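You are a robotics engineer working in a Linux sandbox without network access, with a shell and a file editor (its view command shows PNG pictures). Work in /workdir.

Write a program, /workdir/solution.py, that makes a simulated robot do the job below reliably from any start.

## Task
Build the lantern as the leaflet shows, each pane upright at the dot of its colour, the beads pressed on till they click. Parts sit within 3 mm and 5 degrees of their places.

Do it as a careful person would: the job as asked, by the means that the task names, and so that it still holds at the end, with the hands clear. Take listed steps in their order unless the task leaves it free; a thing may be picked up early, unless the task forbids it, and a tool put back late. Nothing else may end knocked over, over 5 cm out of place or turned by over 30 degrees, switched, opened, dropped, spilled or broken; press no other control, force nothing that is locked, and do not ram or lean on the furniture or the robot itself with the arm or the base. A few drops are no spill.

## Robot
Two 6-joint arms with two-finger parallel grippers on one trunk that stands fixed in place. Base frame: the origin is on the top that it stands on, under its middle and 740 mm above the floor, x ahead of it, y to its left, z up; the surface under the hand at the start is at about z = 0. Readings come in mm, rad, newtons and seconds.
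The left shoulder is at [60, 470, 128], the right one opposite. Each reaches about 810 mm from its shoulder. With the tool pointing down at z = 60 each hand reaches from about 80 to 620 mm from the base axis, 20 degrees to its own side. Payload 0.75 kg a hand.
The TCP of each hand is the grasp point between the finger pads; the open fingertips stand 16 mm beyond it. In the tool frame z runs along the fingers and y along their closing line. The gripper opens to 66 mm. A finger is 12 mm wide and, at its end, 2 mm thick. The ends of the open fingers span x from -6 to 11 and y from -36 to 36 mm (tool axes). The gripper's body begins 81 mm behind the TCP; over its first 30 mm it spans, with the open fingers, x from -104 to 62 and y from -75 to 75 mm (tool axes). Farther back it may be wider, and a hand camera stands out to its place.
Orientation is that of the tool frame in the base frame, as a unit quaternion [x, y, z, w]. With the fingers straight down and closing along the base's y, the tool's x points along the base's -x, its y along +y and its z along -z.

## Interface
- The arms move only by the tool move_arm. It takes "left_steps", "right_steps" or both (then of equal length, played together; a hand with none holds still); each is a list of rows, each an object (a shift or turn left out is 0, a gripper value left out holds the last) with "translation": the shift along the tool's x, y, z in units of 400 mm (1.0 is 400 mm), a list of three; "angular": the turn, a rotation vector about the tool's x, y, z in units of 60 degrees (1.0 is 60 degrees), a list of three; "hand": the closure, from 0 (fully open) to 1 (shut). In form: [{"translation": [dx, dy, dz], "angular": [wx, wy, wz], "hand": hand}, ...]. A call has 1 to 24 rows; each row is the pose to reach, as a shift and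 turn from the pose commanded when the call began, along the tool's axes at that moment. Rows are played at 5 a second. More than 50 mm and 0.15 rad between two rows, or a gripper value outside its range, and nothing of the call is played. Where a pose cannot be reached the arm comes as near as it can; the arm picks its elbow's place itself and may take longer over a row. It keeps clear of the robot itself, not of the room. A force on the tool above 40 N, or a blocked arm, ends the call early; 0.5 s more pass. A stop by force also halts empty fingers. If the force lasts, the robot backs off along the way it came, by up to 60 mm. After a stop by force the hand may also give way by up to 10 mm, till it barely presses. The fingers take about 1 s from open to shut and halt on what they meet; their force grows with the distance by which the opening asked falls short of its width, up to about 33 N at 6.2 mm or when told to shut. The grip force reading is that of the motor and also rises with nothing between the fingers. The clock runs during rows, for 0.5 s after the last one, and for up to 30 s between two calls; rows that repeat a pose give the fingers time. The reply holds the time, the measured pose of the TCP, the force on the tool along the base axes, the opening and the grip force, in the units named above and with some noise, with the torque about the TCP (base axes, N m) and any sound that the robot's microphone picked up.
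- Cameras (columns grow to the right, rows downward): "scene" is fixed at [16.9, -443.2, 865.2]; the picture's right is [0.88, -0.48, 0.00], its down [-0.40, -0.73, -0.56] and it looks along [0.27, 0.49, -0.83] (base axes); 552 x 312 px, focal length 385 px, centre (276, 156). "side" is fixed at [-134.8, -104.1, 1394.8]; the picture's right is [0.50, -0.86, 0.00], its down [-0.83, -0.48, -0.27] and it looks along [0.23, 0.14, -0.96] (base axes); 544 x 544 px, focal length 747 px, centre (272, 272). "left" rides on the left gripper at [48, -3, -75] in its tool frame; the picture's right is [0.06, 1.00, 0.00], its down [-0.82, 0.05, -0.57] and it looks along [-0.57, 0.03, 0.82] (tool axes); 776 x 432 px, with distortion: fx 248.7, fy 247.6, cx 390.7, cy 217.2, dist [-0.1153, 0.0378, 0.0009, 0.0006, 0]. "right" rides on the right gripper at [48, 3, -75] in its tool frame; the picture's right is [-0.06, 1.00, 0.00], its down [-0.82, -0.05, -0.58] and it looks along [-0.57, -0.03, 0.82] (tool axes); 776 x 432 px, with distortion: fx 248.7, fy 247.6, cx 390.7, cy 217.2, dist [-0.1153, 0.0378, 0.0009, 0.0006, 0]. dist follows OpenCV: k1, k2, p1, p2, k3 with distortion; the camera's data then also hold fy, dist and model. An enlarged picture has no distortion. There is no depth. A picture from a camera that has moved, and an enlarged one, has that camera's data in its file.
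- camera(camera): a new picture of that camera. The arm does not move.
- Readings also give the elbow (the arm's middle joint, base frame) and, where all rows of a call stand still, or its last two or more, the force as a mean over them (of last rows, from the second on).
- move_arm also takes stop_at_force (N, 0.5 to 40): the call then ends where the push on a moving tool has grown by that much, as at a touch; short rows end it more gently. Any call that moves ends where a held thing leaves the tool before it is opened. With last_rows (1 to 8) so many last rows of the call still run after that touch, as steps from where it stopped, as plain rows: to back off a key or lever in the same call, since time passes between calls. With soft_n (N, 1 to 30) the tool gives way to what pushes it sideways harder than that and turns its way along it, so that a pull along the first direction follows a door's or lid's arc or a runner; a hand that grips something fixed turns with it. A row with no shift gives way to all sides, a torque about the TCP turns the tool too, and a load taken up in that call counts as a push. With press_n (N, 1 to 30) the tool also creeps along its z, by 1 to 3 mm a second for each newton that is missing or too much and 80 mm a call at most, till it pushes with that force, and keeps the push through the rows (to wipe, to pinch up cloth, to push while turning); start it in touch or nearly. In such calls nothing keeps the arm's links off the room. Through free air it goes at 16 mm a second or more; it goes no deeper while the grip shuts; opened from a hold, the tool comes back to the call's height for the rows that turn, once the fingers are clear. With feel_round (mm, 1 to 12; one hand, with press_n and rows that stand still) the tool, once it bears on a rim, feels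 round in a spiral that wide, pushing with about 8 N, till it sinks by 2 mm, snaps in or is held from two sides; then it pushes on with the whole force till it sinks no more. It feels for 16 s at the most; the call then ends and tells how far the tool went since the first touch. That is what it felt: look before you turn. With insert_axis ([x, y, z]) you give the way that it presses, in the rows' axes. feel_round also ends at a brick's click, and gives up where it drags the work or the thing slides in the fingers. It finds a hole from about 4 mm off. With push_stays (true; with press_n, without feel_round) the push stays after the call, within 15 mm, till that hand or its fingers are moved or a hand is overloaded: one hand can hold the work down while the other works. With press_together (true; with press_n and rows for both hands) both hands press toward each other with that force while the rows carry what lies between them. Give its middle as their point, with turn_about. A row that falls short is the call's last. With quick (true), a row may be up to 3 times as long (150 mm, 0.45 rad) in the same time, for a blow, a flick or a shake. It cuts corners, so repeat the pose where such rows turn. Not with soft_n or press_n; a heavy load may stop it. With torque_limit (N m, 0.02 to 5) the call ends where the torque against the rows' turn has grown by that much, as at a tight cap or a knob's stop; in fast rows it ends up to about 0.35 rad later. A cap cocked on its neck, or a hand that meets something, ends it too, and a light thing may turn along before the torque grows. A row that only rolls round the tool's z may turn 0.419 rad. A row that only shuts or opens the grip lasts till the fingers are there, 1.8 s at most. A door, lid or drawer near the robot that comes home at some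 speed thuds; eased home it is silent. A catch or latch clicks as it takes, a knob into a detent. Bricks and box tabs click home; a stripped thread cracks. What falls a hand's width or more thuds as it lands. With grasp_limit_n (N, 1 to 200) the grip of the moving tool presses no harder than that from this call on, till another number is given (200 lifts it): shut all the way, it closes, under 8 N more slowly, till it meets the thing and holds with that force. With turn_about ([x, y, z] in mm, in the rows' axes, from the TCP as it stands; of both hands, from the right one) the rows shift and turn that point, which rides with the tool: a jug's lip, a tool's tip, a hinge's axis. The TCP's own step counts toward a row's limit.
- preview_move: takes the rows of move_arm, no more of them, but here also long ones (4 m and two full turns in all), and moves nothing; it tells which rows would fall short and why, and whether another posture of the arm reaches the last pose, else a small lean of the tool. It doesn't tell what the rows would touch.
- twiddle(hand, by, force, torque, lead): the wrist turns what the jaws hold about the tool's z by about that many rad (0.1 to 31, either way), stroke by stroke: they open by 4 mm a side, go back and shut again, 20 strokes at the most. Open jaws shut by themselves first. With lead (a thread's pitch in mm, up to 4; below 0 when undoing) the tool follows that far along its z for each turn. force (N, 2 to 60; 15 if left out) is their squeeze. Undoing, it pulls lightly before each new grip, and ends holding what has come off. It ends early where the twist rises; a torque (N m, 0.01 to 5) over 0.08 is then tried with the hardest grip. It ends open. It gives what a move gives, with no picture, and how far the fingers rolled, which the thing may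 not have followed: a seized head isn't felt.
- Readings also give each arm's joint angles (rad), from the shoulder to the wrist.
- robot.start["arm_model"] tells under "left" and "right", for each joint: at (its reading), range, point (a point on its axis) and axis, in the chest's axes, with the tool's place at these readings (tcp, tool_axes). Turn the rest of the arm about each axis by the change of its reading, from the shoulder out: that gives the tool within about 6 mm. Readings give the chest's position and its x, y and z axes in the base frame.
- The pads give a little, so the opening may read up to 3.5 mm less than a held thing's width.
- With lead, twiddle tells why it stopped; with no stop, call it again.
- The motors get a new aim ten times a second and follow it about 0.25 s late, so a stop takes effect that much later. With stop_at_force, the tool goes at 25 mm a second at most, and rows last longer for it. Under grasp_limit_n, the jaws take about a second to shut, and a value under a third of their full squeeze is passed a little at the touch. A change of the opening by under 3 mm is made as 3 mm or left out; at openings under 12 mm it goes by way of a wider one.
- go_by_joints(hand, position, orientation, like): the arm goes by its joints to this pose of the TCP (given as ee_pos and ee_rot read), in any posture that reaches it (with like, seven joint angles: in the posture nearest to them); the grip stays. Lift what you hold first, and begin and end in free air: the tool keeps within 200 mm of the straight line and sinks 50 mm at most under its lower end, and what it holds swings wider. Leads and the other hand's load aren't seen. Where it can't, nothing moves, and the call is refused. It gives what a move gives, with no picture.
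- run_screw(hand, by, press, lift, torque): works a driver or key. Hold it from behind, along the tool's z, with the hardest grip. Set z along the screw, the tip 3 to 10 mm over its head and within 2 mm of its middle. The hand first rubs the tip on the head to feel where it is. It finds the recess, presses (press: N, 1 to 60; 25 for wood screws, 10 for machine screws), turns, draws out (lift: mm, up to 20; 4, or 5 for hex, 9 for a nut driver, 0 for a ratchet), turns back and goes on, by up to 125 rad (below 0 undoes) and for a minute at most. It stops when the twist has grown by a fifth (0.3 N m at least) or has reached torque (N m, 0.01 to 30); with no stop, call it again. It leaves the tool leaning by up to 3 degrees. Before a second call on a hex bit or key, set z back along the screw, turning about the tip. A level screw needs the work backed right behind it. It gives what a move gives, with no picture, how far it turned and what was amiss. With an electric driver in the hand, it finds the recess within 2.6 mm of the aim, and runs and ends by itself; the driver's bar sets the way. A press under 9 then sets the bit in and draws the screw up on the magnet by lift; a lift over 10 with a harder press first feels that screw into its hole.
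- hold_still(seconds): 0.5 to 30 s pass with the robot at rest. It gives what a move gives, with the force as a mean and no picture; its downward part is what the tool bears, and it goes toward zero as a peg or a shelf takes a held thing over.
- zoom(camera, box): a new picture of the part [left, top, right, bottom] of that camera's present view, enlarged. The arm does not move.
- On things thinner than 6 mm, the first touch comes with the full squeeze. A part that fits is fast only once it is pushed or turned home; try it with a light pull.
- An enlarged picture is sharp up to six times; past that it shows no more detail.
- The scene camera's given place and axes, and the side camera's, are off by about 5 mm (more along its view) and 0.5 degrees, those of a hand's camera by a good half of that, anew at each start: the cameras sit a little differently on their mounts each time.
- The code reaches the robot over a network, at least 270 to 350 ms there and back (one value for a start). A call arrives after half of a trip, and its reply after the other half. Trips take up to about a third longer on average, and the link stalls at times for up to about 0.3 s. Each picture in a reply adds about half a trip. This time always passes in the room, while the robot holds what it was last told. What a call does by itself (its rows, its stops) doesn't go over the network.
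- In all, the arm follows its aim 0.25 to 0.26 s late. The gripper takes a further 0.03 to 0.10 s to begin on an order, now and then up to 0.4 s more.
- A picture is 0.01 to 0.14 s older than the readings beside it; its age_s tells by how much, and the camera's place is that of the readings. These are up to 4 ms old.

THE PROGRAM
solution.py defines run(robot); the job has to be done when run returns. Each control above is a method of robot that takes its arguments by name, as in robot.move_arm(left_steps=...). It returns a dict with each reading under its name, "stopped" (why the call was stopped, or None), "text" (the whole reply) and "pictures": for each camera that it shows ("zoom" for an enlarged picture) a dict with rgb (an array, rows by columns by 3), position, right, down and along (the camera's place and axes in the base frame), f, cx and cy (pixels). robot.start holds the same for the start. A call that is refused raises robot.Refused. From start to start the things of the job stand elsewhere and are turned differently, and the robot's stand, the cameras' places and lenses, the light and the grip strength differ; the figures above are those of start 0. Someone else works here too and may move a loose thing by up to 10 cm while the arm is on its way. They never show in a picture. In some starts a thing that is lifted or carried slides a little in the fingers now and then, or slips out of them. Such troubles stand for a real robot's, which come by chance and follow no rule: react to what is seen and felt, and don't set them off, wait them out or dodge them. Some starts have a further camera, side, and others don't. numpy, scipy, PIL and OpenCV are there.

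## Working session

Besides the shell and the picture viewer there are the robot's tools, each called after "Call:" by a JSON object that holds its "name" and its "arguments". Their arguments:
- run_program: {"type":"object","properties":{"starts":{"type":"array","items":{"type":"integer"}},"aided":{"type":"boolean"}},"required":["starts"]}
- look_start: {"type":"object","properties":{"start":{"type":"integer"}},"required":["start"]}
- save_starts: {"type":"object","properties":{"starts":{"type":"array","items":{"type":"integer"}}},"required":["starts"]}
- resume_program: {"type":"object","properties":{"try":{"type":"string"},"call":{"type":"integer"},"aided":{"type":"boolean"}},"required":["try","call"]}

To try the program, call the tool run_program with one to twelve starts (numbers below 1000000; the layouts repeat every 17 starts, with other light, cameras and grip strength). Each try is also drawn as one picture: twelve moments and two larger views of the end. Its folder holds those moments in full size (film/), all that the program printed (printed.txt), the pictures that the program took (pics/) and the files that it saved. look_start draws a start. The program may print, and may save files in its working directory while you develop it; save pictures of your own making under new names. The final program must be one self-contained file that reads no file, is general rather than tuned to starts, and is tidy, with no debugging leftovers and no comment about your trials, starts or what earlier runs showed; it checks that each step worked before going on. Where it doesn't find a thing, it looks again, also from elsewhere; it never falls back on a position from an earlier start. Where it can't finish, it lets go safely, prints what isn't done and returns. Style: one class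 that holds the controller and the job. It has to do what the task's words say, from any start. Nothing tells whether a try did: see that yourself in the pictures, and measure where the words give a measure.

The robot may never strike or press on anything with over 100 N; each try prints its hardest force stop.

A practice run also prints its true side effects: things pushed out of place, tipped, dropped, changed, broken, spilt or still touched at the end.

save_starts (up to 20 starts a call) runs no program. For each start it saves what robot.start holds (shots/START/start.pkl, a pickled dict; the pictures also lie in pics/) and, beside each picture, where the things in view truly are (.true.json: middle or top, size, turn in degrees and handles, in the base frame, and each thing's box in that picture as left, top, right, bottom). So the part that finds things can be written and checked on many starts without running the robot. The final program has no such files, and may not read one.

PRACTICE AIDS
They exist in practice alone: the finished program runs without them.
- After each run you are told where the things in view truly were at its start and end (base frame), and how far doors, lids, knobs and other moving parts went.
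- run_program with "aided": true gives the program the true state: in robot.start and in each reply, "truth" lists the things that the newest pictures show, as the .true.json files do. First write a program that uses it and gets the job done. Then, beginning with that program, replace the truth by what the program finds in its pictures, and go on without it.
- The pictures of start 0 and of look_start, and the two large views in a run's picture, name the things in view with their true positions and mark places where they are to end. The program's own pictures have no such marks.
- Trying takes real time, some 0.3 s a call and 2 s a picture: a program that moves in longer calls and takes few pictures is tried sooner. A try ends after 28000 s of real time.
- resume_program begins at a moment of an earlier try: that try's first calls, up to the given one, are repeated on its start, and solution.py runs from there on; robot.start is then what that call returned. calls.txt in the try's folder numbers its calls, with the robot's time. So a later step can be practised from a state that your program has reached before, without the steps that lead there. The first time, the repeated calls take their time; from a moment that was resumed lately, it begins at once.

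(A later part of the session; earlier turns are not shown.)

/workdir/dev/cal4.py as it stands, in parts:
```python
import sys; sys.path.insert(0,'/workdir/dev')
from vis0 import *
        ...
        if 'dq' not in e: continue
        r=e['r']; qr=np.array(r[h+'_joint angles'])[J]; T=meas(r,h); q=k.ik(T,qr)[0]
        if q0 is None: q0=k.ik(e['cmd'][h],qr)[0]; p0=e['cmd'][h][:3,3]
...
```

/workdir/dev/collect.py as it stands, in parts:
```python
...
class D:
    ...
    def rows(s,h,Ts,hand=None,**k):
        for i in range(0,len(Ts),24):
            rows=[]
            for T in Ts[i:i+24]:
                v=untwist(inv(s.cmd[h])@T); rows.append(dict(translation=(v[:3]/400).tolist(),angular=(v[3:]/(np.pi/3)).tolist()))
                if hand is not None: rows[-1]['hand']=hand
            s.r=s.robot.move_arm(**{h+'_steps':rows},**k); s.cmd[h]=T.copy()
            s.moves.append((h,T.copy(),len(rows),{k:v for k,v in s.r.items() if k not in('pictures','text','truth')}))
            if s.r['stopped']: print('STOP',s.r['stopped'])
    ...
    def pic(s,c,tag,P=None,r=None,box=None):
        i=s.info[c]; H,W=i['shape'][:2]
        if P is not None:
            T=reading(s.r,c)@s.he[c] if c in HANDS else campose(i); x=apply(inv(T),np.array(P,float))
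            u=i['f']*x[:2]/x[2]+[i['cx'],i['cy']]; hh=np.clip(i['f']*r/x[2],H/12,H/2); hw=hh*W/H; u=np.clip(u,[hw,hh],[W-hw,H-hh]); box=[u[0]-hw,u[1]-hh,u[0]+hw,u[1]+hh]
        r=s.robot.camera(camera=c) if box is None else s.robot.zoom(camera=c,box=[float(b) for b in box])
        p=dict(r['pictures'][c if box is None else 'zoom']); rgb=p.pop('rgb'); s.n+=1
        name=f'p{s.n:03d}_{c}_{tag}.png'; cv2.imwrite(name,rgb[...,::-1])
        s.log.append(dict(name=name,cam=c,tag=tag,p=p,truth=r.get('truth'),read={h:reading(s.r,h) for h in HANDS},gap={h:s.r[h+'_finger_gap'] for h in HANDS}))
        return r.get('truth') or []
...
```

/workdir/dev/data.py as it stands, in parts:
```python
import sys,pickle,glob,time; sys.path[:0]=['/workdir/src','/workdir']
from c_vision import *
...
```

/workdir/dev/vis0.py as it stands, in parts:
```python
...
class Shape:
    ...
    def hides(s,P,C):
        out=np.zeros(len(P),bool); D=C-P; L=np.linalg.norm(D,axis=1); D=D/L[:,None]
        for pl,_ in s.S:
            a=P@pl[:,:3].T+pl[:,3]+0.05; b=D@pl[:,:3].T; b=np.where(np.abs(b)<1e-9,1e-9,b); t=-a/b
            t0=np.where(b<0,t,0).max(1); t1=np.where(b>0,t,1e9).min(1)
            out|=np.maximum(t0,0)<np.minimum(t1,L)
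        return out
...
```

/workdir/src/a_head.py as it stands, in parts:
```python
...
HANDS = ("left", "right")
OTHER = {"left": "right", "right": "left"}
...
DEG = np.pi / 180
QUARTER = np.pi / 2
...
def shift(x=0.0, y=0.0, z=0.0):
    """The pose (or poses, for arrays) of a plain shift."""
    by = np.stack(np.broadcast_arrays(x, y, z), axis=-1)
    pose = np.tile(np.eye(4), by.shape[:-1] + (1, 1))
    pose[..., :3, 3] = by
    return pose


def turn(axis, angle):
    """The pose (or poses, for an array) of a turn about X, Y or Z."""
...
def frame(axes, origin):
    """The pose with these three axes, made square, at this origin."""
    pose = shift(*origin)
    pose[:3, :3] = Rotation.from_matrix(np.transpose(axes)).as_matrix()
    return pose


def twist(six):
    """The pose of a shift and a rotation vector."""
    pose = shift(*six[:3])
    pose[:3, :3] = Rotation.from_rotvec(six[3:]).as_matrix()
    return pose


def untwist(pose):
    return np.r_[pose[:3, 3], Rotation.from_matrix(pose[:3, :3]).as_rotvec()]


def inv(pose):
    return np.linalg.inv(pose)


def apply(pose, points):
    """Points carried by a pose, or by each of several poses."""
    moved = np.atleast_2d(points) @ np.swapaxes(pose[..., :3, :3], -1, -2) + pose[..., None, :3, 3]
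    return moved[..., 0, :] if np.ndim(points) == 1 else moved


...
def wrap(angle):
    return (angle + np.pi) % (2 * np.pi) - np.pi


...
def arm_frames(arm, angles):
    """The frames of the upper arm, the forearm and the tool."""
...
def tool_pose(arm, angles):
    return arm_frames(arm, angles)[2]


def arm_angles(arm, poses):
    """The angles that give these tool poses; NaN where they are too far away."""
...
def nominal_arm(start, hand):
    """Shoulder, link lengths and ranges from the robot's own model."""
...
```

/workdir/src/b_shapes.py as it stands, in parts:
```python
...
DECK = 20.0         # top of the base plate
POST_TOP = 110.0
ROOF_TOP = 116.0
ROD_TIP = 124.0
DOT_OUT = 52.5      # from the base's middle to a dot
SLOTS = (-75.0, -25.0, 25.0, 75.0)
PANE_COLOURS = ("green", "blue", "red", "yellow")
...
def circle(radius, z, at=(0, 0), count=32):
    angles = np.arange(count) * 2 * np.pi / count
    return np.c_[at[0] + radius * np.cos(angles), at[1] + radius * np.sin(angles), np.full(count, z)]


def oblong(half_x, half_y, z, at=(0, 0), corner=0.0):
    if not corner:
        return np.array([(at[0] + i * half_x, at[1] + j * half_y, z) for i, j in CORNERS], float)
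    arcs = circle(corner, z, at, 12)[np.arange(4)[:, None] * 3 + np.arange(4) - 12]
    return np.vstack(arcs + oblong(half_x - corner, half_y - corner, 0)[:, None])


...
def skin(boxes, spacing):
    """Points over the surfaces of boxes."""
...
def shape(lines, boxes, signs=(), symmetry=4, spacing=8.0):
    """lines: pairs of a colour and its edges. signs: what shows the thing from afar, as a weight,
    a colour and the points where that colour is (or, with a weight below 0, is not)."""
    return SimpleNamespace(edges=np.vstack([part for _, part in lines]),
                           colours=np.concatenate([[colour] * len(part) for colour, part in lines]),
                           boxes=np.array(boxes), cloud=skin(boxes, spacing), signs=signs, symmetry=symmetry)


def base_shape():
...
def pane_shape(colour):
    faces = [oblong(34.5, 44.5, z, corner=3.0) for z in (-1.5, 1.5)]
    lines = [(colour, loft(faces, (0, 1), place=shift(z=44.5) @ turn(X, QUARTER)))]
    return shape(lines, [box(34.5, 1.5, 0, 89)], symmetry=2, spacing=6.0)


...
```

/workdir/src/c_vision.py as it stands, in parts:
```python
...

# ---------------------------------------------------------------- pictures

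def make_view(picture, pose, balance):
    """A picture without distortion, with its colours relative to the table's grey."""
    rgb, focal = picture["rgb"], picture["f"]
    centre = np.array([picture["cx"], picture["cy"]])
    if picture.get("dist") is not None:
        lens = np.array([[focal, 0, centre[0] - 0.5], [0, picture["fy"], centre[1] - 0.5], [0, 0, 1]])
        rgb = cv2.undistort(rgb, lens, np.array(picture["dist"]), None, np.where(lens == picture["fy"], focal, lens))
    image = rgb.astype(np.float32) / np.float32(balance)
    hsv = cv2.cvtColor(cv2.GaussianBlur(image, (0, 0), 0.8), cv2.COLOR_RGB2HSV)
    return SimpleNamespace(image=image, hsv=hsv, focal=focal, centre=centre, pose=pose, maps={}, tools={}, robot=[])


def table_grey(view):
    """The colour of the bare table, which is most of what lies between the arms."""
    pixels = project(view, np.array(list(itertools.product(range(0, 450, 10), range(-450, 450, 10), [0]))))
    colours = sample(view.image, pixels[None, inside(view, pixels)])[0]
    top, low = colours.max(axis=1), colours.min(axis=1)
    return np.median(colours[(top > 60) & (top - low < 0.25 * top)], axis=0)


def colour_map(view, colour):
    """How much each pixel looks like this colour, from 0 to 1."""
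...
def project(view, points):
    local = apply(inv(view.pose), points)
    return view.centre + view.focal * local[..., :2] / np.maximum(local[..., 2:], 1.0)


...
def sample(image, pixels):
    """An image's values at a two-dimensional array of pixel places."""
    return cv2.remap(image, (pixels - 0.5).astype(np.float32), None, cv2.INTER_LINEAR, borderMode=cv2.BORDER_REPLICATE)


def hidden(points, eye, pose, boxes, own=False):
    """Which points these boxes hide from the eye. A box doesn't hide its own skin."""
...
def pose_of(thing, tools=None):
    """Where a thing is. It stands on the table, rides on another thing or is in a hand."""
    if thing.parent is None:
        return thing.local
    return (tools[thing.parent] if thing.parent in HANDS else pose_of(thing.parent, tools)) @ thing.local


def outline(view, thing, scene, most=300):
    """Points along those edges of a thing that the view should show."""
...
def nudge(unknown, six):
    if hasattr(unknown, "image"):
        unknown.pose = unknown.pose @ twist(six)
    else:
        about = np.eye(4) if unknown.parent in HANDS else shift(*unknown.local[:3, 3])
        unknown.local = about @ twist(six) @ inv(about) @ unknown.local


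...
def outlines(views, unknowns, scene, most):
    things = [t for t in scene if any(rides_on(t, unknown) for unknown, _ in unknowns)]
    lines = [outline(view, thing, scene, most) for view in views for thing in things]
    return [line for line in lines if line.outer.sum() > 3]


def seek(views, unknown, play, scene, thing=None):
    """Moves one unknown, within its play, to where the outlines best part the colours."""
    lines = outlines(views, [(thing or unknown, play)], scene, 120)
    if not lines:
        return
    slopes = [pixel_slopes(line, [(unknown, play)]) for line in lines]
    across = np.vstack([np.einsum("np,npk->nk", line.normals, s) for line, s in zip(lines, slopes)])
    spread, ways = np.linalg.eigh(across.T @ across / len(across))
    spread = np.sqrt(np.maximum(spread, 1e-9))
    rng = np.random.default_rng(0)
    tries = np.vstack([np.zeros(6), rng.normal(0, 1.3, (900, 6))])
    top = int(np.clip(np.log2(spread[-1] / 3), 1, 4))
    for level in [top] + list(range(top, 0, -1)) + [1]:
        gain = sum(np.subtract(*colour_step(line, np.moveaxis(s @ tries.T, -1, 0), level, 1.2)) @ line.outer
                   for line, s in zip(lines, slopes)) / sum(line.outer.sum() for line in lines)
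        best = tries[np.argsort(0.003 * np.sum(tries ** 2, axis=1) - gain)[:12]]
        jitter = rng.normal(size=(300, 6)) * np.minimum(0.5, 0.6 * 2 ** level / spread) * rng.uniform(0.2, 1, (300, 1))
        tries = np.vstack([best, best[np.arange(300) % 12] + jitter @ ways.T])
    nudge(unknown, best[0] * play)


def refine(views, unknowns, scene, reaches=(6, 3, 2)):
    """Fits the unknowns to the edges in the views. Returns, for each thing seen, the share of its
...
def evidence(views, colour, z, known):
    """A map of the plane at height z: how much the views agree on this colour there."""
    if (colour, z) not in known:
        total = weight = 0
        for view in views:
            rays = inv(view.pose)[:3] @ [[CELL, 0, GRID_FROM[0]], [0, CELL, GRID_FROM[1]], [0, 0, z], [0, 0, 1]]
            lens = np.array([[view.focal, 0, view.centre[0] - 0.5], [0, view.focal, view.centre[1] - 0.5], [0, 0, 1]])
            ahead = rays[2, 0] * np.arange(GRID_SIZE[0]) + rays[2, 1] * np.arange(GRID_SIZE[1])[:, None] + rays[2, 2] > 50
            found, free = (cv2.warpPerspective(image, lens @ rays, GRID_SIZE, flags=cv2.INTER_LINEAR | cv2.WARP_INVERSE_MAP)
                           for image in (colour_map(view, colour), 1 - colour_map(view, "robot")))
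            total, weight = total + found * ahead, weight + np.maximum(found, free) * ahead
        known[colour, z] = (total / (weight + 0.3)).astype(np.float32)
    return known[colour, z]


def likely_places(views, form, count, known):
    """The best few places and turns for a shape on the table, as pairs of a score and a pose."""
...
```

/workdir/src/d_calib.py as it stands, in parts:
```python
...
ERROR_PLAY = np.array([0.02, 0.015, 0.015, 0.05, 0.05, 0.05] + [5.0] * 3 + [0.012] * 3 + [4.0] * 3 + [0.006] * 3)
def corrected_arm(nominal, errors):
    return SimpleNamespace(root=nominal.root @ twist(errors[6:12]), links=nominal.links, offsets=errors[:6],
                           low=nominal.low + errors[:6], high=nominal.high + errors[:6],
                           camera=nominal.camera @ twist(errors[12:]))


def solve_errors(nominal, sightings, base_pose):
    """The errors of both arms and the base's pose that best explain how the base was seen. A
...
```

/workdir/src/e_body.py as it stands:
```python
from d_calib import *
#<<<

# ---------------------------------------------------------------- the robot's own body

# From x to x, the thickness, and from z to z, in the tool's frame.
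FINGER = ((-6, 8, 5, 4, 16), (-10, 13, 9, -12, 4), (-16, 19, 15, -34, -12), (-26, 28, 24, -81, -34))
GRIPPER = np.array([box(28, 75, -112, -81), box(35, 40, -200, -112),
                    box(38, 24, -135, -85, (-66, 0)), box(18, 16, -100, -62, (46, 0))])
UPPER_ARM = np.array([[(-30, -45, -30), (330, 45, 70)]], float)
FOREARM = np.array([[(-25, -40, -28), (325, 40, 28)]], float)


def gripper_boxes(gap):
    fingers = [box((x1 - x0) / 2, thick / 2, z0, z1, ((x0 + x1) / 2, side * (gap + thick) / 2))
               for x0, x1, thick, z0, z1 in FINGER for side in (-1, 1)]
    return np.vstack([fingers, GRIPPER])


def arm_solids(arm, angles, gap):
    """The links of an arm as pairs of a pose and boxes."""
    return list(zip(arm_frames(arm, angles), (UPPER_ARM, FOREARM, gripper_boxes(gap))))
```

```bash
cd /workdir; python3 - <<'E'
p='src/c_vision.py'; s=open(p).read()
a=s.index('def make_view'); b=s.index('def table_grey')
s=s[:a]+'''def camera_pose(picture):
    return frame([picture["right"], picture["down"], picture["along"]], picture["position"])


def make_view(picture, pose, balance):
    """A picture with its camera's pose, and with its colours relative to the table's grey."""
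    image = picture["rgb"].astype(np.float32) / np.float32(balance)
    return SimpleNamespace(image=image, hsv=cv2.cvtColor(cv2.GaussianBlur(image, (0, 0), 0.8), cv2.COLOR_RGB2HSV),
                           focal=picture["f"], centre=np.array([picture["cx"], picture["cy"]]), pose=pose,
                           maps={}, tools={}, robot=[])


'''+s[b:]
s=s.replace('''    """Moves one unknown, within its play, to where the outlines best part the colours."""
    lines = outlines(views, [(thing or unknown, play)], scene, 120)
    if not lines:
        return
''','''    """Moves one unknown, within its play, to where the outlines best part the colours. Returns
    how well they then do, from 0 to 1."""
    lines = outlines(views, [(thing or unknown, play)], scene, 120)
    if not lines:
        return 0.0
''')
s=s.replace('''        best = tries[np.argsort(0.003 * np.sum(tries ** 2, axis=1) - gain)[:12]]
''','''        order = np.argsort(0.003 * np.sum(tries ** 2, axis=1) - gain)
        best = tries[order[:12]]
''').replace('''    nudge(unknown, best[0] * play)
''','''    nudge(unknown, best[0] * play)
    return float(gain[order[0]])
''')
s=s.replace("total / (weight + 0.3)","total / (weight + 0.2 + 0.08 * len(views))")
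open(p,'w').write(s)
p='src/e_body.py'; s=open(p).read()
a=s.index('# For each kind: the places')
s=s[:a]+'''# For each kind: where along the thing the pads go and how far down the fingertips may reach, the
# number of ways round, the most that the tool leans, the width held and the opening to take it.
GRIPS = {
    "light": SimpleNamespace(places=[(0, 6.5)], ways=24, lean=70, width=38, opening=54),
    "post": SimpleNamespace(places=[(0, 66)], ways=4, lean=70, width=24, opening=48),
    "pane": SimpleNamespace(places=[(0, 67), (-16, 67), (16, 67), (-21, 42), (21, 42)], ways=2, lean=80, width=3, opening=24),
    "roof": SimpleNamespace(places=[(0, 11)], ways=4, lean=60, width=34, opening=60),
    "bead": SimpleNamespace(places=[(0, 4)], ways=24, lean=60, width=18, opening=36),
}
PAD = 8.0       # the middle of the pads, beyond the TCP


@functools.cache
def grip_poses(kind):
    """Tool poses in a thing's frame that close level across it, by way round and by style, and
    a cost for each style."""
    grip = GRIPS[kind]
    x, z, tilt = np.array([(x, z, lean * DEG) for x, z in grip.places for lean in range(-grip.lean, grip.lean + 1, 10)
                           if x * lean <= 0]).T
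    poses = shift(x, 0, z + 8 * np.cos(tilt) + 6.5 * np.abs(np.sin(tilt))) @ turn(Y, np.pi - tilt) @ shift(z=-PAD)
    return turn(Z, np.arange(grip.ways)[:, None] * 2 * np.pi / grip.ways) @ poses, (tilt / (40 * DEG)) ** 2 + np.abs(x) / 30
'''
open(p,'w').write(s)
E
cat > src/f_job.py <<'E'
from e_body import *
#<<<

# ---------------------------------------------------------------- the job

ROOM = 25.0         # kept round the arm and its load on the way
BACK = 55.0         # how far behind a grip the hand starts
SAG = np.array([0, 8, 6, 0, 0, 0]) / 1000               # what the joints hang below their aim
FRICTION = np.array([4.5, 10, 5.5, 3, 4.5, 5]) / 1000   # what they trail behind it
FLAT = np.array([1, 1, 0, 0, 0, 1.0])                   # the play of a thing that stands on the table
VIEW_PLAY = np.array([1.0] * 3 + [0.3 * DEG] * 3)
# How high above its seat a part's foot comes free of what it slides on or into.
ENTRY = {"light": 5.0, "post": ROD_TIP - DECK, "pane": POST_TOP - DECK, "roof": ROD_TIP - POST_TOP, "bead": ROD_TIP - ROOF_TOP}


def play_of(length, angle):
    return np.array([length] * 3 + [angle * DEG] * 3)


def new_thing(kind, form, local, parent=None):
    return SimpleNamespace(kind=kind, shape=form, local=local, parent=parent, colour=None, seated=False)


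def corners(thing, tools=None):
    boxes = thing.shape.boxes
    return apply(pose_of(thing, tools), skin([(boxes[:, 0].min(axis=0), boxes[:, 1].max(axis=0))], 999))


class Lantern:
    """Drives both arms, keeps track of the parts and puts them together."""

    def __init__(self, robot):
        self.robot, self.reply = robot, robot.start
        self.lenses = {name: robot.start["pictures"][name] for name in HANDS + ("scene",)}
        self.balance = {name: table_grey(make_view(lens, camera_pose(lens), 1)) for name, lens in self.lenses.items()}
        self.nominal = {hand: nominal_arm(robot.start, hand) for hand in HANDS}
        for hand, arm in self.nominal.items():
            arm.camera = inv(self.reading(hand)) @ camera_pose(self.lenses[hand])
        self.arms = {hand: corrected_arm(self.nominal[hand], 0 * ERROR_PLAY) for hand in HANDS}
        self.drives = {hand: SimpleNamespace() for hand in HANDS}
        for hand in HANDS:
            self.lose_aim(hand)
        self.fixtures = np.vstack([MAST] + [FOOT + (*arm.root[:2, 3], 0) for arm in self.nominal.values()])
        self.fixture_cloud = skin(self.fixtures, 14)
        self.floor = 260.0      # nothing goes lower till the table has been looked over
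        self.scene, self.base, self.dots = [], None, {}
        self.rng = np.random.default_rng(0)

    # ------------------------------------------------------------ readings

    def reading(self, hand):
        pose = shift(*self.reply[hand + "_ee_pos"])
        pose[:3, :3] = Rotation.from_quat(self.reply[hand + "_ee_rot"]).as_matrix()
        return pose

    def angles(self, hand):
        return arm_angles(self.nominal[hand], self.reading(hand)) + self.arms[hand].offsets

    def tool(self, hand):
        return tool_pose(self.arms[hand], self.angles(hand))

    def tools(self):
        return {hand: self.tool(hand) for hand in HANDS}

    def gap(self, hand):
        return self.reply[hand + "_finger_gap"]

    def load(self, hand):
        return next((thing for thing in self.scene if thing.parent == hand), None)

    # ------------------------------------------------------------ moving

    def lose_aim(self, hand):
        """Goes on from the reading, where the pose that the robot aims at isn't known."""
        vars(self.drives[hand]).update(aim=self.reading(hand), goal=self.angles(hand), lead=np.zeros(6),
                                       slack=np.zeros(6), known=False)

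    def renew_aim(self, hand):
        """Gives the robot a known pose to aim at."""
        drive = self.drives[hand]
        pose = tool_pose(self.nominal[hand], self.angles(hand) - self.arms[hand].offsets + SAG)
        try:
            self.reply = self.robot.go_by_joints(hand=hand, position=pose[:3, 3].tolist(), like=self.reply[hand + "_joint angles"],
                                                 orientation=Rotation.from_matrix(pose[:3, :3]).as_quat().tolist())
        except self.robot.Refused:
            return
        self.lose_aim(hand)
        if not self.reply["stopped"]:
            drive.aim, drive.known = pose, True

    def play(self, hand, path, gap=None, **options):
        """Sends an arm through these angles, each a little ahead for friction. Returns whether
        it went all the way."""
        drive = self.drives[hand]
        if not np.isfinite(path).all():
            raise RuntimeError("a pose is out of reach")
        for first in range(0, len(path), 24):
            rows, back = [], inv(drive.aim)
            for angles in path[first:first + 24]:
                drive.slack = np.clip(drive.slack + 6 * (angles - drive.goal), -FRICTION, FRICTION)
                drive.goal = angles
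                drive.aim = tool_pose(self.nominal[hand], angles + drive.lead + drive.slack - self.arms[hand].offsets)
                move = untwist(back @ drive.aim)
                rows.append({"translation": (move[:3] / 400).tolist(), "angular": (move[3:] / (60 * DEG)).tolist()})
                if gap is not None:
                    rows[-1]["hand"] = 1 - gap / OPEN
            self.reply = self.robot.move_arm(**{hand + "_steps": rows}, **options)
            if self.reply["stopped"]:
                self.lose_aim(hand)
                return False
        return True

    def set_gap(self, hand, gap, **options):
        self.play(hand, [self.drives[hand].goal] * 2, gap, **options)

    def slide(self, hand, pose, step=8.0, **options):
        """Moves the tool in a straight line, by so many mm a row."""
        arm = self.arms[hand]
        poses = between(tool_pose(arm, self.drives[hand].goal), pose, step)
        path = arm_angles(arm, np.concatenate([poses, poses[-1:]]))
        if np.abs(np.diff(np.vstack([self.drives[hand].goal, path]), axis=0)).max() > 0.5:
            raise RuntimeError("the wrist is at its end")
        return self.play(hand, path, **options)

    def settle(self, hand, pose, within, marks=((0, 0, PAD),), tries=6):
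        """Moves the tool to a pose nearby, and makes up for what it falls short till these
        points of its frame are within so many mm (along x, y and z). Returns whether they are."""
        drive = self.drives[hand]
        self.slide(hand, pose)
        for count in range(tries + 1):
            misses = (apply(self.tool(hand), marks) - apply(pose, marks)) @ np.atleast_2d(within).T
            if np.abs(misses).max() < 1 or count == tries:
                return np.abs(misses).max() < 1
            goal = arm_angles(self.arms[hand], pose)
            short = np.clip(goal - self.angles(hand), -0.02, 0.02)
            drive.lead = drive.lead + 0.7 * short
            drive.slack = np.clip(drive.slack + 4 * short, -FRICTION, FRICTION)
            self.play(hand, [goal] * 2)

    def travel(self, hand, goal, gap=None):
        """Takes an arm to a posture by a free way."""
        drive = self.drives[hand]
        if not drive.known and self.clearance(hand, self.angles(hand)[None])[0] > 12:
            self.renew_aim(hand)
        for stop in self.route(hand, goal):
            drive.lead = np.clip(drive.lead, SAG - 0.01, SAG + 0.01) if not drive.known else SAG
            speed = 0.75 if self.load(hand) else 1.0
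            poses = tool_pose(self.arms[hand], np.linspace(drive.goal, stop, 9))
            steps = np.array([untwist(move) for move in inv(poses[:-1]) @ poses[1:]])
            count = int(8 * max(np.linalg.norm(steps[:, :3], axis=1).max() / 36, np.linalg.norm(steps[:, 3:], axis=1).max() / 0.11) / speed) + 1
            parts = np.r_[np.arange(1, count + 1) / count, 1][:, None]
            if not self.play(hand, drive.goal + parts * (stop - drive.goal), gap):
                raise RuntimeError(f"the {hand} arm was stopped on its way")
            if span(self.angles(hand), stop) > 30:
                self.lose_aim(hand)
                raise RuntimeError(f"the {hand} arm didn't get where it was sent")

    def park(self, hand):
        x, y = self.arms[hand].root[:2, 3]
        goal = arm_angles(self.arms[hand], shift(x + 230, y, 350) @ turn(Y, np.pi))
        if span(self.angles(hand), goal) > 30:
            self.travel(hand, goal)

    # ------------------------------------------------------------ keeping clear

    def arm_points(self, hand, angles, gap=None):
        """Points over an arm, and last over its gripper and what that holds."""
        frames, load = arm_frames(self.arms[hand], angles), self.load(hand)
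        parts = list(zip(frames, link_points(round(self.gap(hand) if gap is None else gap))))
        if load:
            parts.append((frames[2] @ load.local, load.shape.cloud))
        return np.concatenate([apply(pose, points) for pose, points in parts], axis=-2)

    def obstacles(self, hand, ignore=None, other_arm=True):
        """Search trees of the things and of the other arm, each with the extra room that it needs."""
        things = [t for t in self.scene if t.parent not in HANDS and t is not ignore]
        clouds = [(np.vstack([self.fixture_cloud] + [apply(pose_of(t), t.shape.cloud) for t in things]), 0.0)]
        if other_arm:
            clouds.append((self.arm_points(OTHER[hand], self.angles(OTHER[hand])), 25.0))
        return [(cKDTree(cloud), extra) for cloud, extra in clouds]

    def clearance(self, hand, angles, gap=None, obstacles=None):
        """How near an arm comes to anything in each of these postures, up to a little over ROOM."""
        points = self.arm_points(hand, angles, gap)
        links = sum(len(part) for part in link_points(0)[:2])
        room = np.minimum(points[:, links:, 2].min(axis=1) - self.floor, ROOM + 10)
        for tree, extra in obstacles or self.obstacles(hand):
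            room = np.minimum(room, tree.query(points, distance_upper_bound=ROOM + 10 + extra)[0].min(axis=1) - extra)
        return room

    def route(self, hand, goal):
        """The stops of a short free way to a posture."""
        arm, obstacles = self.arms[hand], self.obstacles(hand)
        ends = np.array([self.drives[hand].goal, goal])
        at_ends = self.clearance(hand, ends, obstacles=obstacles)

        def free(a, b):
            way = np.linspace(a, b, int(span(a, b) / 22) + 3)[1:-1]
            need = np.minimum((at_ends - 2 + 0.12 * span(way[:, None], ends)).min(axis=1), ROOM)
            return all(np.all(self.clearance(hand, way[i::3], obstacles=obstacles) > need[i::3]) for i in range(min(3, len(way))))

        if free(*ends):
            return ends[1:]
        poses = tool_pose(arm, ends)
        near = [arm_angles(arm, moved) for far in (60, 130, 220) for moved in (shift(z=far) @ poses, poses @ shift(z=-far))]
        near += [ends + (0, rise, 0, 0, 0, 0) for rise in (0.15, 0.3, 0.5)]
        mixed = ends[0] + self.rng.uniform(0, 1, (60, 6)) * (ends[1] - ends[0]) + self.rng.normal((0, 0.35, 0, 0, 0, 0), 0.25, (60, 6))
        stops = np.vstack(near + [mixed])
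        stops = stops[comfort(arm, stops) > 0]
        stops = np.vstack([ends, stops[self.clearance(hand, stops, obstacles=obstacles) > ROOM]])
        lengths, tried = span(stops[:, None], stops) + 120, set()
        lengths[0, 1] = lengths[1, 0] = np.inf
        for _ in range(150):
            before, way = dijkstra(lengths, indices=1, return_predecessors=True)[1], [0]
            while way[-1] not in (1, -9999):
                way.append(before[way[-1]])
            if way[-1] != 1:
                break
            for leg in zip(way, way[1:]):
                if leg not in tried and not free(*stops[list(leg)]):
                    lengths[leg] = lengths[leg[::-1]] = np.inf
                    break
                tried.add(leg)
            else:
                return stops[way[1:]]
        raise RuntimeError(f"the {hand} arm finds no free way")

    # ------------------------------------------------------------ looking

    def snap(self, camera, points=None):
        """An enlarged picture round these points, or of the whole view, with the arms' readings."""
        lens = self.lenses[camera]
        size = np.array(lens["rgb"].shape[1::-1])
        low, high = 0 * size, size
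        if points is not None:
            pose = self.tool(camera) @ self.arms[camera].camera if camera in HANDS else camera_pose(lens)
            pixels = project(SimpleNamespace(pose=pose, focal=lens["f"], centre=(lens["cx"], lens["cy"])), points).clip(0, size)
            half = size * np.clip(np.max((np.ptp(pixels, axis=0) * 1.1 + 8) / size), 1 / 6, 1) / 2
            middle = np.clip((pixels.min(axis=0) + pixels.max(axis=0)) / 2, half, size - half)
            low, high = middle - half, middle + half
        picture = self.robot.zoom(camera=camera, box=np.r_[low, high].clip(0, np.tile(size, 2)).tolist())["pictures"]["zoom"]
        read = {hand: self.reading(hand) for hand in HANDS}
        if camera in HANDS:
            read[camera] = camera_pose(picture) @ inv(self.nominal[camera].camera)
        return SimpleNamespace(camera=camera, picture=picture, gaps={hand: self.gap(hand) for hand in HANDS},
                               angles={hand: arm_angles(self.nominal[hand], read[hand]) for hand in HANDS})

    def view(self, shot):
        """A picture placed by what is now known of the arms."""
        view = make_view(shot.picture, camera_pose(shot.picture), self.balance[shot.camera])
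        view.robot = [(np.eye(4), self.fixtures)]
        for hand, arm in self.arms.items():
            solids = arm_solids(arm, shot.angles[hand] + arm.offsets, shot.gaps[hand])
            view.tools[hand] = solids[2][0]
            if hand == shot.camera:
                view.pose, solids = view.tools[hand] @ arm.camera, [(view.tools[hand], solids[2][1][:-1])]
            view.robot += solids
        return view

    def look(self, camera, points=None):
        return self.view(self.snap(camera, points))

    def viewpoints(self, hand, points, elevations, distances, rolls=(-70, -35, 0, 35, 70), aside=22, ignore=None):
        """Postures from which a hand's camera looks at some points, with the directions of sight
        and the share of the points that nothing hides."""
        arm, middle = self.arms[hand], points.mean(axis=0)
        bearing, elevation, distance = (part.ravel() for part in np.meshgrid(np.arange(0, 360, 15) * DEG, np.array(elevations) * DEG, distances))
        eyes = shift(*middle) @ turn(Z, bearing) @ turn(Y, QUARTER + elevation) @ shift(z=-distance)
        poses = eyes[:, None] @ turn(Z, np.array(rolls) * DEG) @ turn(Y, aside * DEG) @ shift(*-arm.camera[:3, 3])
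        angles = arm_angles(arm, poses)
        fine = (comfort(arm, angles) > 0.1) & (poses[..., 2, 3] > self.floor + ROOM) & (poses[..., 0, 3] > 0)
        tools, other = self.tools(), OTHER[hand]
        solids = [(np.eye(4), self.fixtures)] + arm_solids(self.arms[other], self.angles(other), self.gap(other))
        solids += [(pose_of(t, tools), t.shape.boxes) for t in self.scene if t is not ignore]
        shown = np.zeros(len(eyes))
        for i in np.flatnonzero(fine.any(axis=1)):
            shown[i] = 1 - np.any([hidden(points, eyes[i, :3, 3], *solid, own=True) for solid in solids], axis=0).mean()
        rows = np.nonzero(fine)[0]
        return angles[fine], eyes[rows, :3, 2], shown[rows]

    def go_best(self, hand, angles, merits):
        """Takes an arm to the best of these postures that is free, and returns its number."""
        obstacles = self.obstacles(hand)
        order = np.argsort(span(angles, self.angles(hand)) / 5000 - merits)
        for first in range(0, len(order), 20):
            few = order[first:first + 20]
            few = few[self.clearance(hand, angles[few], obstacles=obstacles) > ROOM]
            if len(few):
                self.travel(hand, angles[few[0]], None if self.load(hand) else OPEN)
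                return few[0]
        raise RuntimeError(f"the {hand} camera finds no place to look from")

    def locate(self, thing, views, play, least=0.45):
        """Fits a thing to some views. If it isn't there, it stays as it was and False is returned."""
        before, scene = thing.local, [t for t in self.scene if t is not thing] + [thing]
        seek(views, thing, play, scene)
        gain = seek(views, thing, play / 3, scene)
        loose = [(view, VIEW_PLAY) for view in views] if len(views) > 1 else []
        share, count = refine(views, [(thing, play)] + loose, scene).get(id(thing), (0, 0))
        if gain < 0.2 or share < least or count < 15:
            thing.local = before
        return thing.local is not before

    # ------------------------------------------------------------ getting to know the table

    def look_over(self, hand, wide=0.0):
        """Pictures of a hand's side of the table from high above."""
        side, shots = np.sign(self.arms[hand].root[1, 3]), []
        for x, y in ((400, 420), (130, 230), (380, 30)):
            points = oblong(60, 60, 0, np.array([x, side * y]) + self.rng.uniform(-wide, wide, 2))
            angles, sights, shown = self.viewpoints(hand, points, (50, 65, 80), (470, 540), range(-180, 180, 30), aside=12)
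            self.go_best(hand, angles, shown - sights[:, 2] + self.rng.uniform(0, wide / 300, len(shown)))
            shots.append(self.snap(hand))
        self.park(hand)
        return shots

    def find_base(self, shots):
        """The base's rough pose, from the picture that shows it best."""
        found = []
        for view in map(self.view, shots):
            base = new_thing("base", base_shape(), likely_places([view], base_shape(), 1, {})[0][1])
            seek([view], base, FLAT * play_of(10, 6), [base])
            gain = seek([view], base, FLAT * play_of(4, 3), [base])
            share, count = refine([view], [(base, FLAT * play_of(4, 3))], [base]).get(id(base), (0, 0))
            found.append((gain * share * min(count, 100), base))
        return max(found, key=lambda pair: pair[0])[1]

    def sight_base(self, hand, sightings, shots, colours):
        """Looks at the base from several sides, for the arm's errors and the colours of the dots."""
        base, play = self.base, play_of(6, 3.2)
        points = corners(base)
        angles, _, shown = self.viewpoints(hand, points, (40, 55, 70, 82), (300, 360, 430), ignore=base)
        visited, misses = [self.angles(hand)], 0
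        while len(visited) < 9 and misses < 3:
            novelty = np.min([np.linalg.norm((angles - old) * (2, 1.5, 1.5, 1, 1, 0.5), axis=1) for old in visited], axis=0)
            visited.append(angles[self.go_best(hand, angles, np.minimum(novelty, 1.5) + 3 * shown)])
            shot = self.snap(hand, points + 0.35 * (points - points.mean(axis=0)))
            view = self.view(shot)
            seek([view], view, play, [base], base)
            seek([view], view, play * (1, 1, 1, 0.3, 0.3, 0.5), [base], base)
            if refine([view], [(view, 2 * play), (base, 0 * play)], [base]).get(id(base), (0, 0))[0] < 0.55:
                misses += 1
                continue
            sightings.append((hand, shot.angles[hand], inv(view.pose) @ base.local))
            dots = project(view, apply(base.local, circle(DOT_OUT, DECK, count=4)))
            colours += [sample(colour_map(view, colour), dots[None])[0] for colour in PANE_COLOURS]
            if len(visited) % 4 == 2:
                shots.append(self.snap(hand))
        self.park(hand)

    def calibrate(self, shots):
        """Finds the base, and from it how the arms truly stand."""
        self.base = self.find_base(shots)
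        self.scene, sightings, colours = [self.base], [], np.zeros((4, 4))
        for hand in HANDS:
            self.sight_base(hand, sightings, shots, colours)
        for _ in range(2):
            if min(sum(hand == seen[0] for seen in sightings) for hand in HANDS) < 5:
                raise RuntimeError("the base wasn't seen well enough")
            errors, pose, misses = solve_errors(self.nominal, sightings, self.base.local)
            sightings = [seen for seen, miss in zip(sightings, misses) if miss < 1.5]
        for hand in HANDS:
            self.drives[hand].goal = self.drives[hand].goal + errors[hand][:6] - self.arms[hand].offsets
            self.arms[hand] = corrected_arm(self.nominal[hand], errors[hand])
        self.base.local = pose
        order = max(itertools.permutations(range(4)), key=lambda dots: colours[range(4), dots].sum())
        self.dots = dict(zip(PANE_COLOURS, order))

    def find(self, kind, count, views, known):
        """Adds the likeliest few things of a kind to the scene."""
        form, found = SHAPES[kind](), []
        play = FLAT * play_of(5, 6 if form.symmetry < 24 else 0) * (3 if kind == "leaflet" else 1)
        for _, pose in likely_places(views, form, count + 3, known):
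            thing = new_thing(kind, form, pose)
            seek(views, thing, play, self.scene + [thing])
            found.append((seek(views, thing, play / 2, self.scene + [thing]), thing))
        found.sort(key=lambda pair: -pair[0])
        for gain, thing in found:
            foot = apply(thing.local, (0, 0, 5))[None]
            apart = min(box_distance(apply(inv(pose_of(t)), foot), t.shape.boxes) for t in self.scene if t.parent not in HANDS)
            if count and gain > 0.15 and apart > 4:
                refine(views, [(thing, play / 2)], self.scene + [thing])
                self.scene.append(thing)
                count -= 1
        return found

    def find_panes(self, block, views):
        """Adds the panes that stand in the block."""
        fits = {}
        for colour, slot in itertools.product(PANE_COLOURS, SLOTS):
            pane = new_thing("pane", pane_shape(colour), shift(slot, 0, 6) @ turn(Z, QUARTER), block)
            pane.colour = colour
            fits[colour, slot] = seek(views, pane, np.array([1.5, 1.5, 0, 0, 1.5 * DEG, 0]), [block, pane]), pane
        order = max(itertools.permutations(SLOTS), key=lambda slots: sum(fits[pair][0] for pair in zip(PANE_COLOURS, slots)))
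        self.scene += [fits[pair][1] for pair in zip(PANE_COLOURS, order)]
        return fits

    def survey(self):
        for hand in HANDS:
            self.play(hand, np.linspace(self.angles(hand), self.angles(hand) + (0, 0.3, 0, 0, 0, 0), 8))
        for hand in HANDS:
            self.park(hand)
        shots = [self.snap("scene")] + [shot for hand in HANDS for shot in self.look_over(hand)]
        self.calibrate(shots)
        views, known = [self.view(shot) for shot in shots[1:]], {}
        for kind, count in (("leaflet", 1), ("block", 1), ("roof", 1), ("post", 4), ("light", 1), ("bead", 4)):
            self.find(kind, count, views, known)
            if kind == "block":
                self.find_panes(self.scene[-1], views)
        self.floor = 0.0


def run(robot):
    Lantern(robot).build()
E
cat >> src/b_shapes.py <<'E'


SHAPES = {"base": base_shape, "post": post_shape, "roof": roof_shape, "light": light_shape, "bead": bead_shape,
          "block": block_shape, "leaflet": leaflet_shape}
E
cat > dev/wrap.py <<'E'
"""Development wrapper: logs, overlays, checkpoints."""
import sys,os,pickle,time,traceback,glob; sys.path[:0]=['/workdir/dev','/workdir']
import numpy as np, cv2
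np.set_printoptions(precision=2,suppress=True,linewidth=200)
cv2.setNumThreads(1)
class Spy:
    def __init__(s,robot,log): s.r=robot; s.n=0; s.start=robot.start; s.Refused=robot.Refused; s.log=log; s.truth=robot.start.get('truth'); s.t=robot.start.get('time',0)
    def __getattr__(s,name):
        def f(**k):
            s.n+=1
            try: r=getattr(s.r,name)(**k)
            except s.Refused as e: s.log('REFUSED',name,e); raise
            s.t=r.get('time',s.t); s.last=r
            if r.get('truth'): s.truth=r['truth']
            extra=[l for l in r['text'].split('\n') if l and not l.startswith(('time','left_','right_','chest','left joints','right joints'))]
            if name not in('zoom','camera') and (extra or r['stopped']): s.log('  NOTE',name,r['stopped'],extra)
            return r
        return f
def make(M):
    class Dev(M.Lantern):
        def __init__(s,robot,state=None):
            s.logf=open('log.txt','w'); spy=Spy(robot,s.log); s.npic=0; s.t0=time.time()
            if state: vars(s).update(pickle.load(open(state,'rb'))); s.robot=spy; spy.n=s.calls
            else: M.Lantern.__init__(s,spy)
        def log(s,*a): print(f'[{s.robot.n} {s.robot.t:.0f}s]',*a,file=s.logf,flush=True)
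        def save(s,tag):
            s.calls=s.robot.n; pickle.dump({k:v for k,v in vars(s).items() if k not in('robot','logf','t0')},open(f'ck_{s.calls:04d}_{tag}.pkl','wb')); s.log('CHECKPOINT',tag,f'real {time.time()-s.t0:.0f} cpu {time.process_time():.0f}')
        def draw(s,views,tag,things=None):
            for v in views:
                im=np.clip(v.image*120,0,255).astype(np.uint8)[...,::-1].copy()
                for t in things or s.scene:
                    l=M.outline(v,t,s.scene+[x for x in things or [] if not any(x is y for y in s.scene)],250)
                    for (x,y),o in zip(l.pixels,l.outer): cv2.circle(im,(int(x),int(y)),1 if o else 0,(0,255,0) if o else (255,0,255),-1)
                s.npic+=1; cv2.putText(im,f'{s.npic} c{s.robot.n} {tag}',(4,18),0,.6,(0,255,255),2); cv2.imwrite(f'v{s.npic:03d}_{tag}.jpg',im)
    def trace(name,show=lambda s,a,r:'',before=None):
        if not hasattr(M.Lantern,name): return
        f=getattr(M.Lantern,name)
        def g(s,*a,**k):
            if before: before(s,a)
            try: r=f(s,*a,**k)
            except Exception as e:
                if not getattr(e,'seen',0): e.seen=1; s.log('RAISE in',name,repr(e))
                raise
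            x=show(s,a,r)
            if x is not None: s.log(name,x)
            return r
        setattr(Dev,name,g)
    import importlib.util
    exec(open('/workdir/dev/traces.py').read(),dict(M=M,trace=trace,np=np,Dev=Dev,pickle=pickle))
    return Dev
def where(M,P): v=M.untwist(P); return f'({v[0]:.1f} {v[1]:.1f} {v[2]:.1f}|{np.degrees(v[3]):.1f} {np.degrees(v[4]):.1f} {np.degrees(v[5]):.1f})'
E
cat > dev/traces.py <<'E'
from wrap import where
W=lambda P:where(M,P)
def spy(name):
    f=getattr(M,name); f=getattr(f,'orig',f)
    def g(*a,**k): r=f(*a,**k); setattr(M,'last_'+name,r); return r
    g.orig=f; setattr(M,name,g)
for n in('seek','refine','solve_errors'): spy(n)
shares=lambda s:{t.kind+str(i):(round(float(M.last_refine[id(t)][0]),2),M.last_refine[id(t)][1]) for i,t in enumerate(s.scene) if id(t) in M.last_refine}
trace('find_base',lambda s,a,r:W(r.local))
trace('calibrate',lambda s,a,r:(pickle.dump(a[0],open('shots.pkl','wb')),f'{W(s.base.local)} {s.dots} {M.last_solve_errors[2]}')[1])
trace('find',lambda s,a,r:a[0]+' '+' '.join(f'{g:.2f}@{t.local[0,3]:.0f},{t.local[1,3]:.0f}' for g,t in r))
trace('find_panes',lambda s,a,r:str(np.array([g for g,_ in r.values()]).reshape(4,4).tolist().__class__(np.round(np.array([g for g,_ in r.values()]).reshape(4,4),2).tolist())))
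trace('survey',lambda s,a,r:s.save('survey'))
trace('locate',lambda s,a,r:(s.draw(a[1],'locate_'+a[0].kind),f'{a[0].kind} {r} gain {M.last_seek:.2f} {shares(s)} {W(a[0].local)}')[1])
trace('settle',lambda s,a,r:f'{r} {a[0]} miss {(s.tool(a[0])-a[1])[:3,3]} lead {s.drives[a[0]].lead*1000}')
trace('route',lambda s,a,r:None if len(r)<2 else f'{a[0]} {len(r)} legs')
trace('travel',lambda s,a,r:None)
E
cat > solution.py <<'E'
import sys; sys.path[:0]=['/workdir/src','/workdir/dev']
import f_job as M, wrap
def run(robot):
    wrap.make(M)(robot).survey()
E
cat > dev/fake.py <<'E'
"""A kinematic stand-in for the robot, for dry runs without pictures."""
import sys,pickle; sys.path[:0]=['/workdir/src','/workdir/dev','/workdir']
from f_job import *
class Fake:
    class Refused(Exception): pass
    def __init__(s,S):
        s.start=pickle.load(open(f'/workdir/shots/{S}/start.pkl','rb')); s.r={k:v for k,v in s.start.items() if k!='pictures'}; s.T={}; s.rows=0; s.calls=0
        for h in HANDS: s.T[h]=shift(*s.r[h+'_ee_pos']); s.T[h][:3,:3]=Rotation.from_quat(s.r[h+'_ee_rot']).as_matrix()
    def out(s):
        s.calls+=1
        for h in HANDS: s.r[h+'_ee_pos']=s.T[h][:3,3].tolist(); s.r[h+'_ee_rot']=Rotation.from_matrix(s.T[h][:3,:3]).as_quat().tolist()
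        return dict(s.r)
    def move_arm(s,**k):
        for h in HANDS:
            last=np.eye(4)
            for row in k.get(h+'_steps',[]):
                P=twist(np.r_[np.array(row['translation'])*400,np.array(row['angular'])*np.pi/3]); d=untwist(inv(last)@P); last=P; s.rows+=1
                if np.linalg.norm(d[:3])>50 or np.linalg.norm(d[3:])>.15: raise s.Refused(f'step {d}')
                if 'hand' in row: s.r[h+'_finger_gap']=66*(1-row['hand'])
            s.T[h]=s.T[h]@last
        return s.out()
    def go_by_joints(s,hand,position,orientation,like):
        s.T[hand]=shift(*position); s.T[hand][:3,:3]=Rotation.from_quat(orientation).as_matrix(); return s.out()
    def zoom(s,camera,box):
        p=dict(s.start['pictures'][camera])
        if camera in HANDS:
            T0=shift(*s.start[camera+'_ee_pos']); T0[:3,:3]=Rotation.from_quat(s.start[camera+'_ee_rot']).as_matrix()
            C=s.T[camera]@inv(T0)@camera_pose(p); p.update(right=C[:3,0],down=C[:3,1],along=C[:3,2],position=C[:3,3])
        return dict(pictures=dict(zoom=p))
E
cat > /tmp/t12.py <<'E'
import sys,time; sys.path.insert(0,'/workdir/dev')
from fake import *
np.set_printoptions(precision=2,suppress=True,linewidth=200)
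r=Fake(0); L=Lantern(r); t0=time.time()
for hand in HANDS: L.play(hand, np.linspace(L.angles(hand), L.angles(hand) + (0, 0.3, 0, 0, 0, 0), 8))
for hand in HANDS: L.park(hand)
for h in HANDS:
    for s in L.look_over(h): print(camera_pose(s.picture)[:3,3],camera_pose(s.picture)[:3,2],s.angles[h])
print(time.time()-t0,r.rows,r.calls)
L.base=new_thing('base',base_shape(),shift(320,52)); L.scene=[L.base]
L.sight_base('left',[],[],np.zeros((4,4))); print(time.time()-t0,r.rows,r.calls)
E
python3 /tmp/t12.py
```

```text
[322.35 442.04 465.52] [ 0.23  0.35 -0.91] [ 0.18  1.58 -1.09 -0.29  1.97 -1.24]
[124.39 316.14 466.04] [ 0.4  -0.14 -0.91] [-0.77  1.8  -1.28 -0.32  2.09 -0.9 ]
[239.45 168.82 429.32] [ 0.54  0.02 -0.84] [-0.83  1.55 -1.23 -0.19  1.44 -1.59]
[ 322.35 -442.06  465.55] [ 0.23 -0.35 -0.91] [-0.19  1.58 -1.1   0.29  1.96  1.24]
[ 124.33 -316.1   466.03] [ 0.4   0.14 -0.91] [ 0.76  1.81 -1.28  0.31  2.09  0.89]
[ 239.45 -168.83  429.35] [ 0.54 -0.02 -0.84] [ 0.83  1.56 -1.24  0.19  1.43  1.59]
0.21904492378234863 133 14
0.5962638854980469 214 18
```

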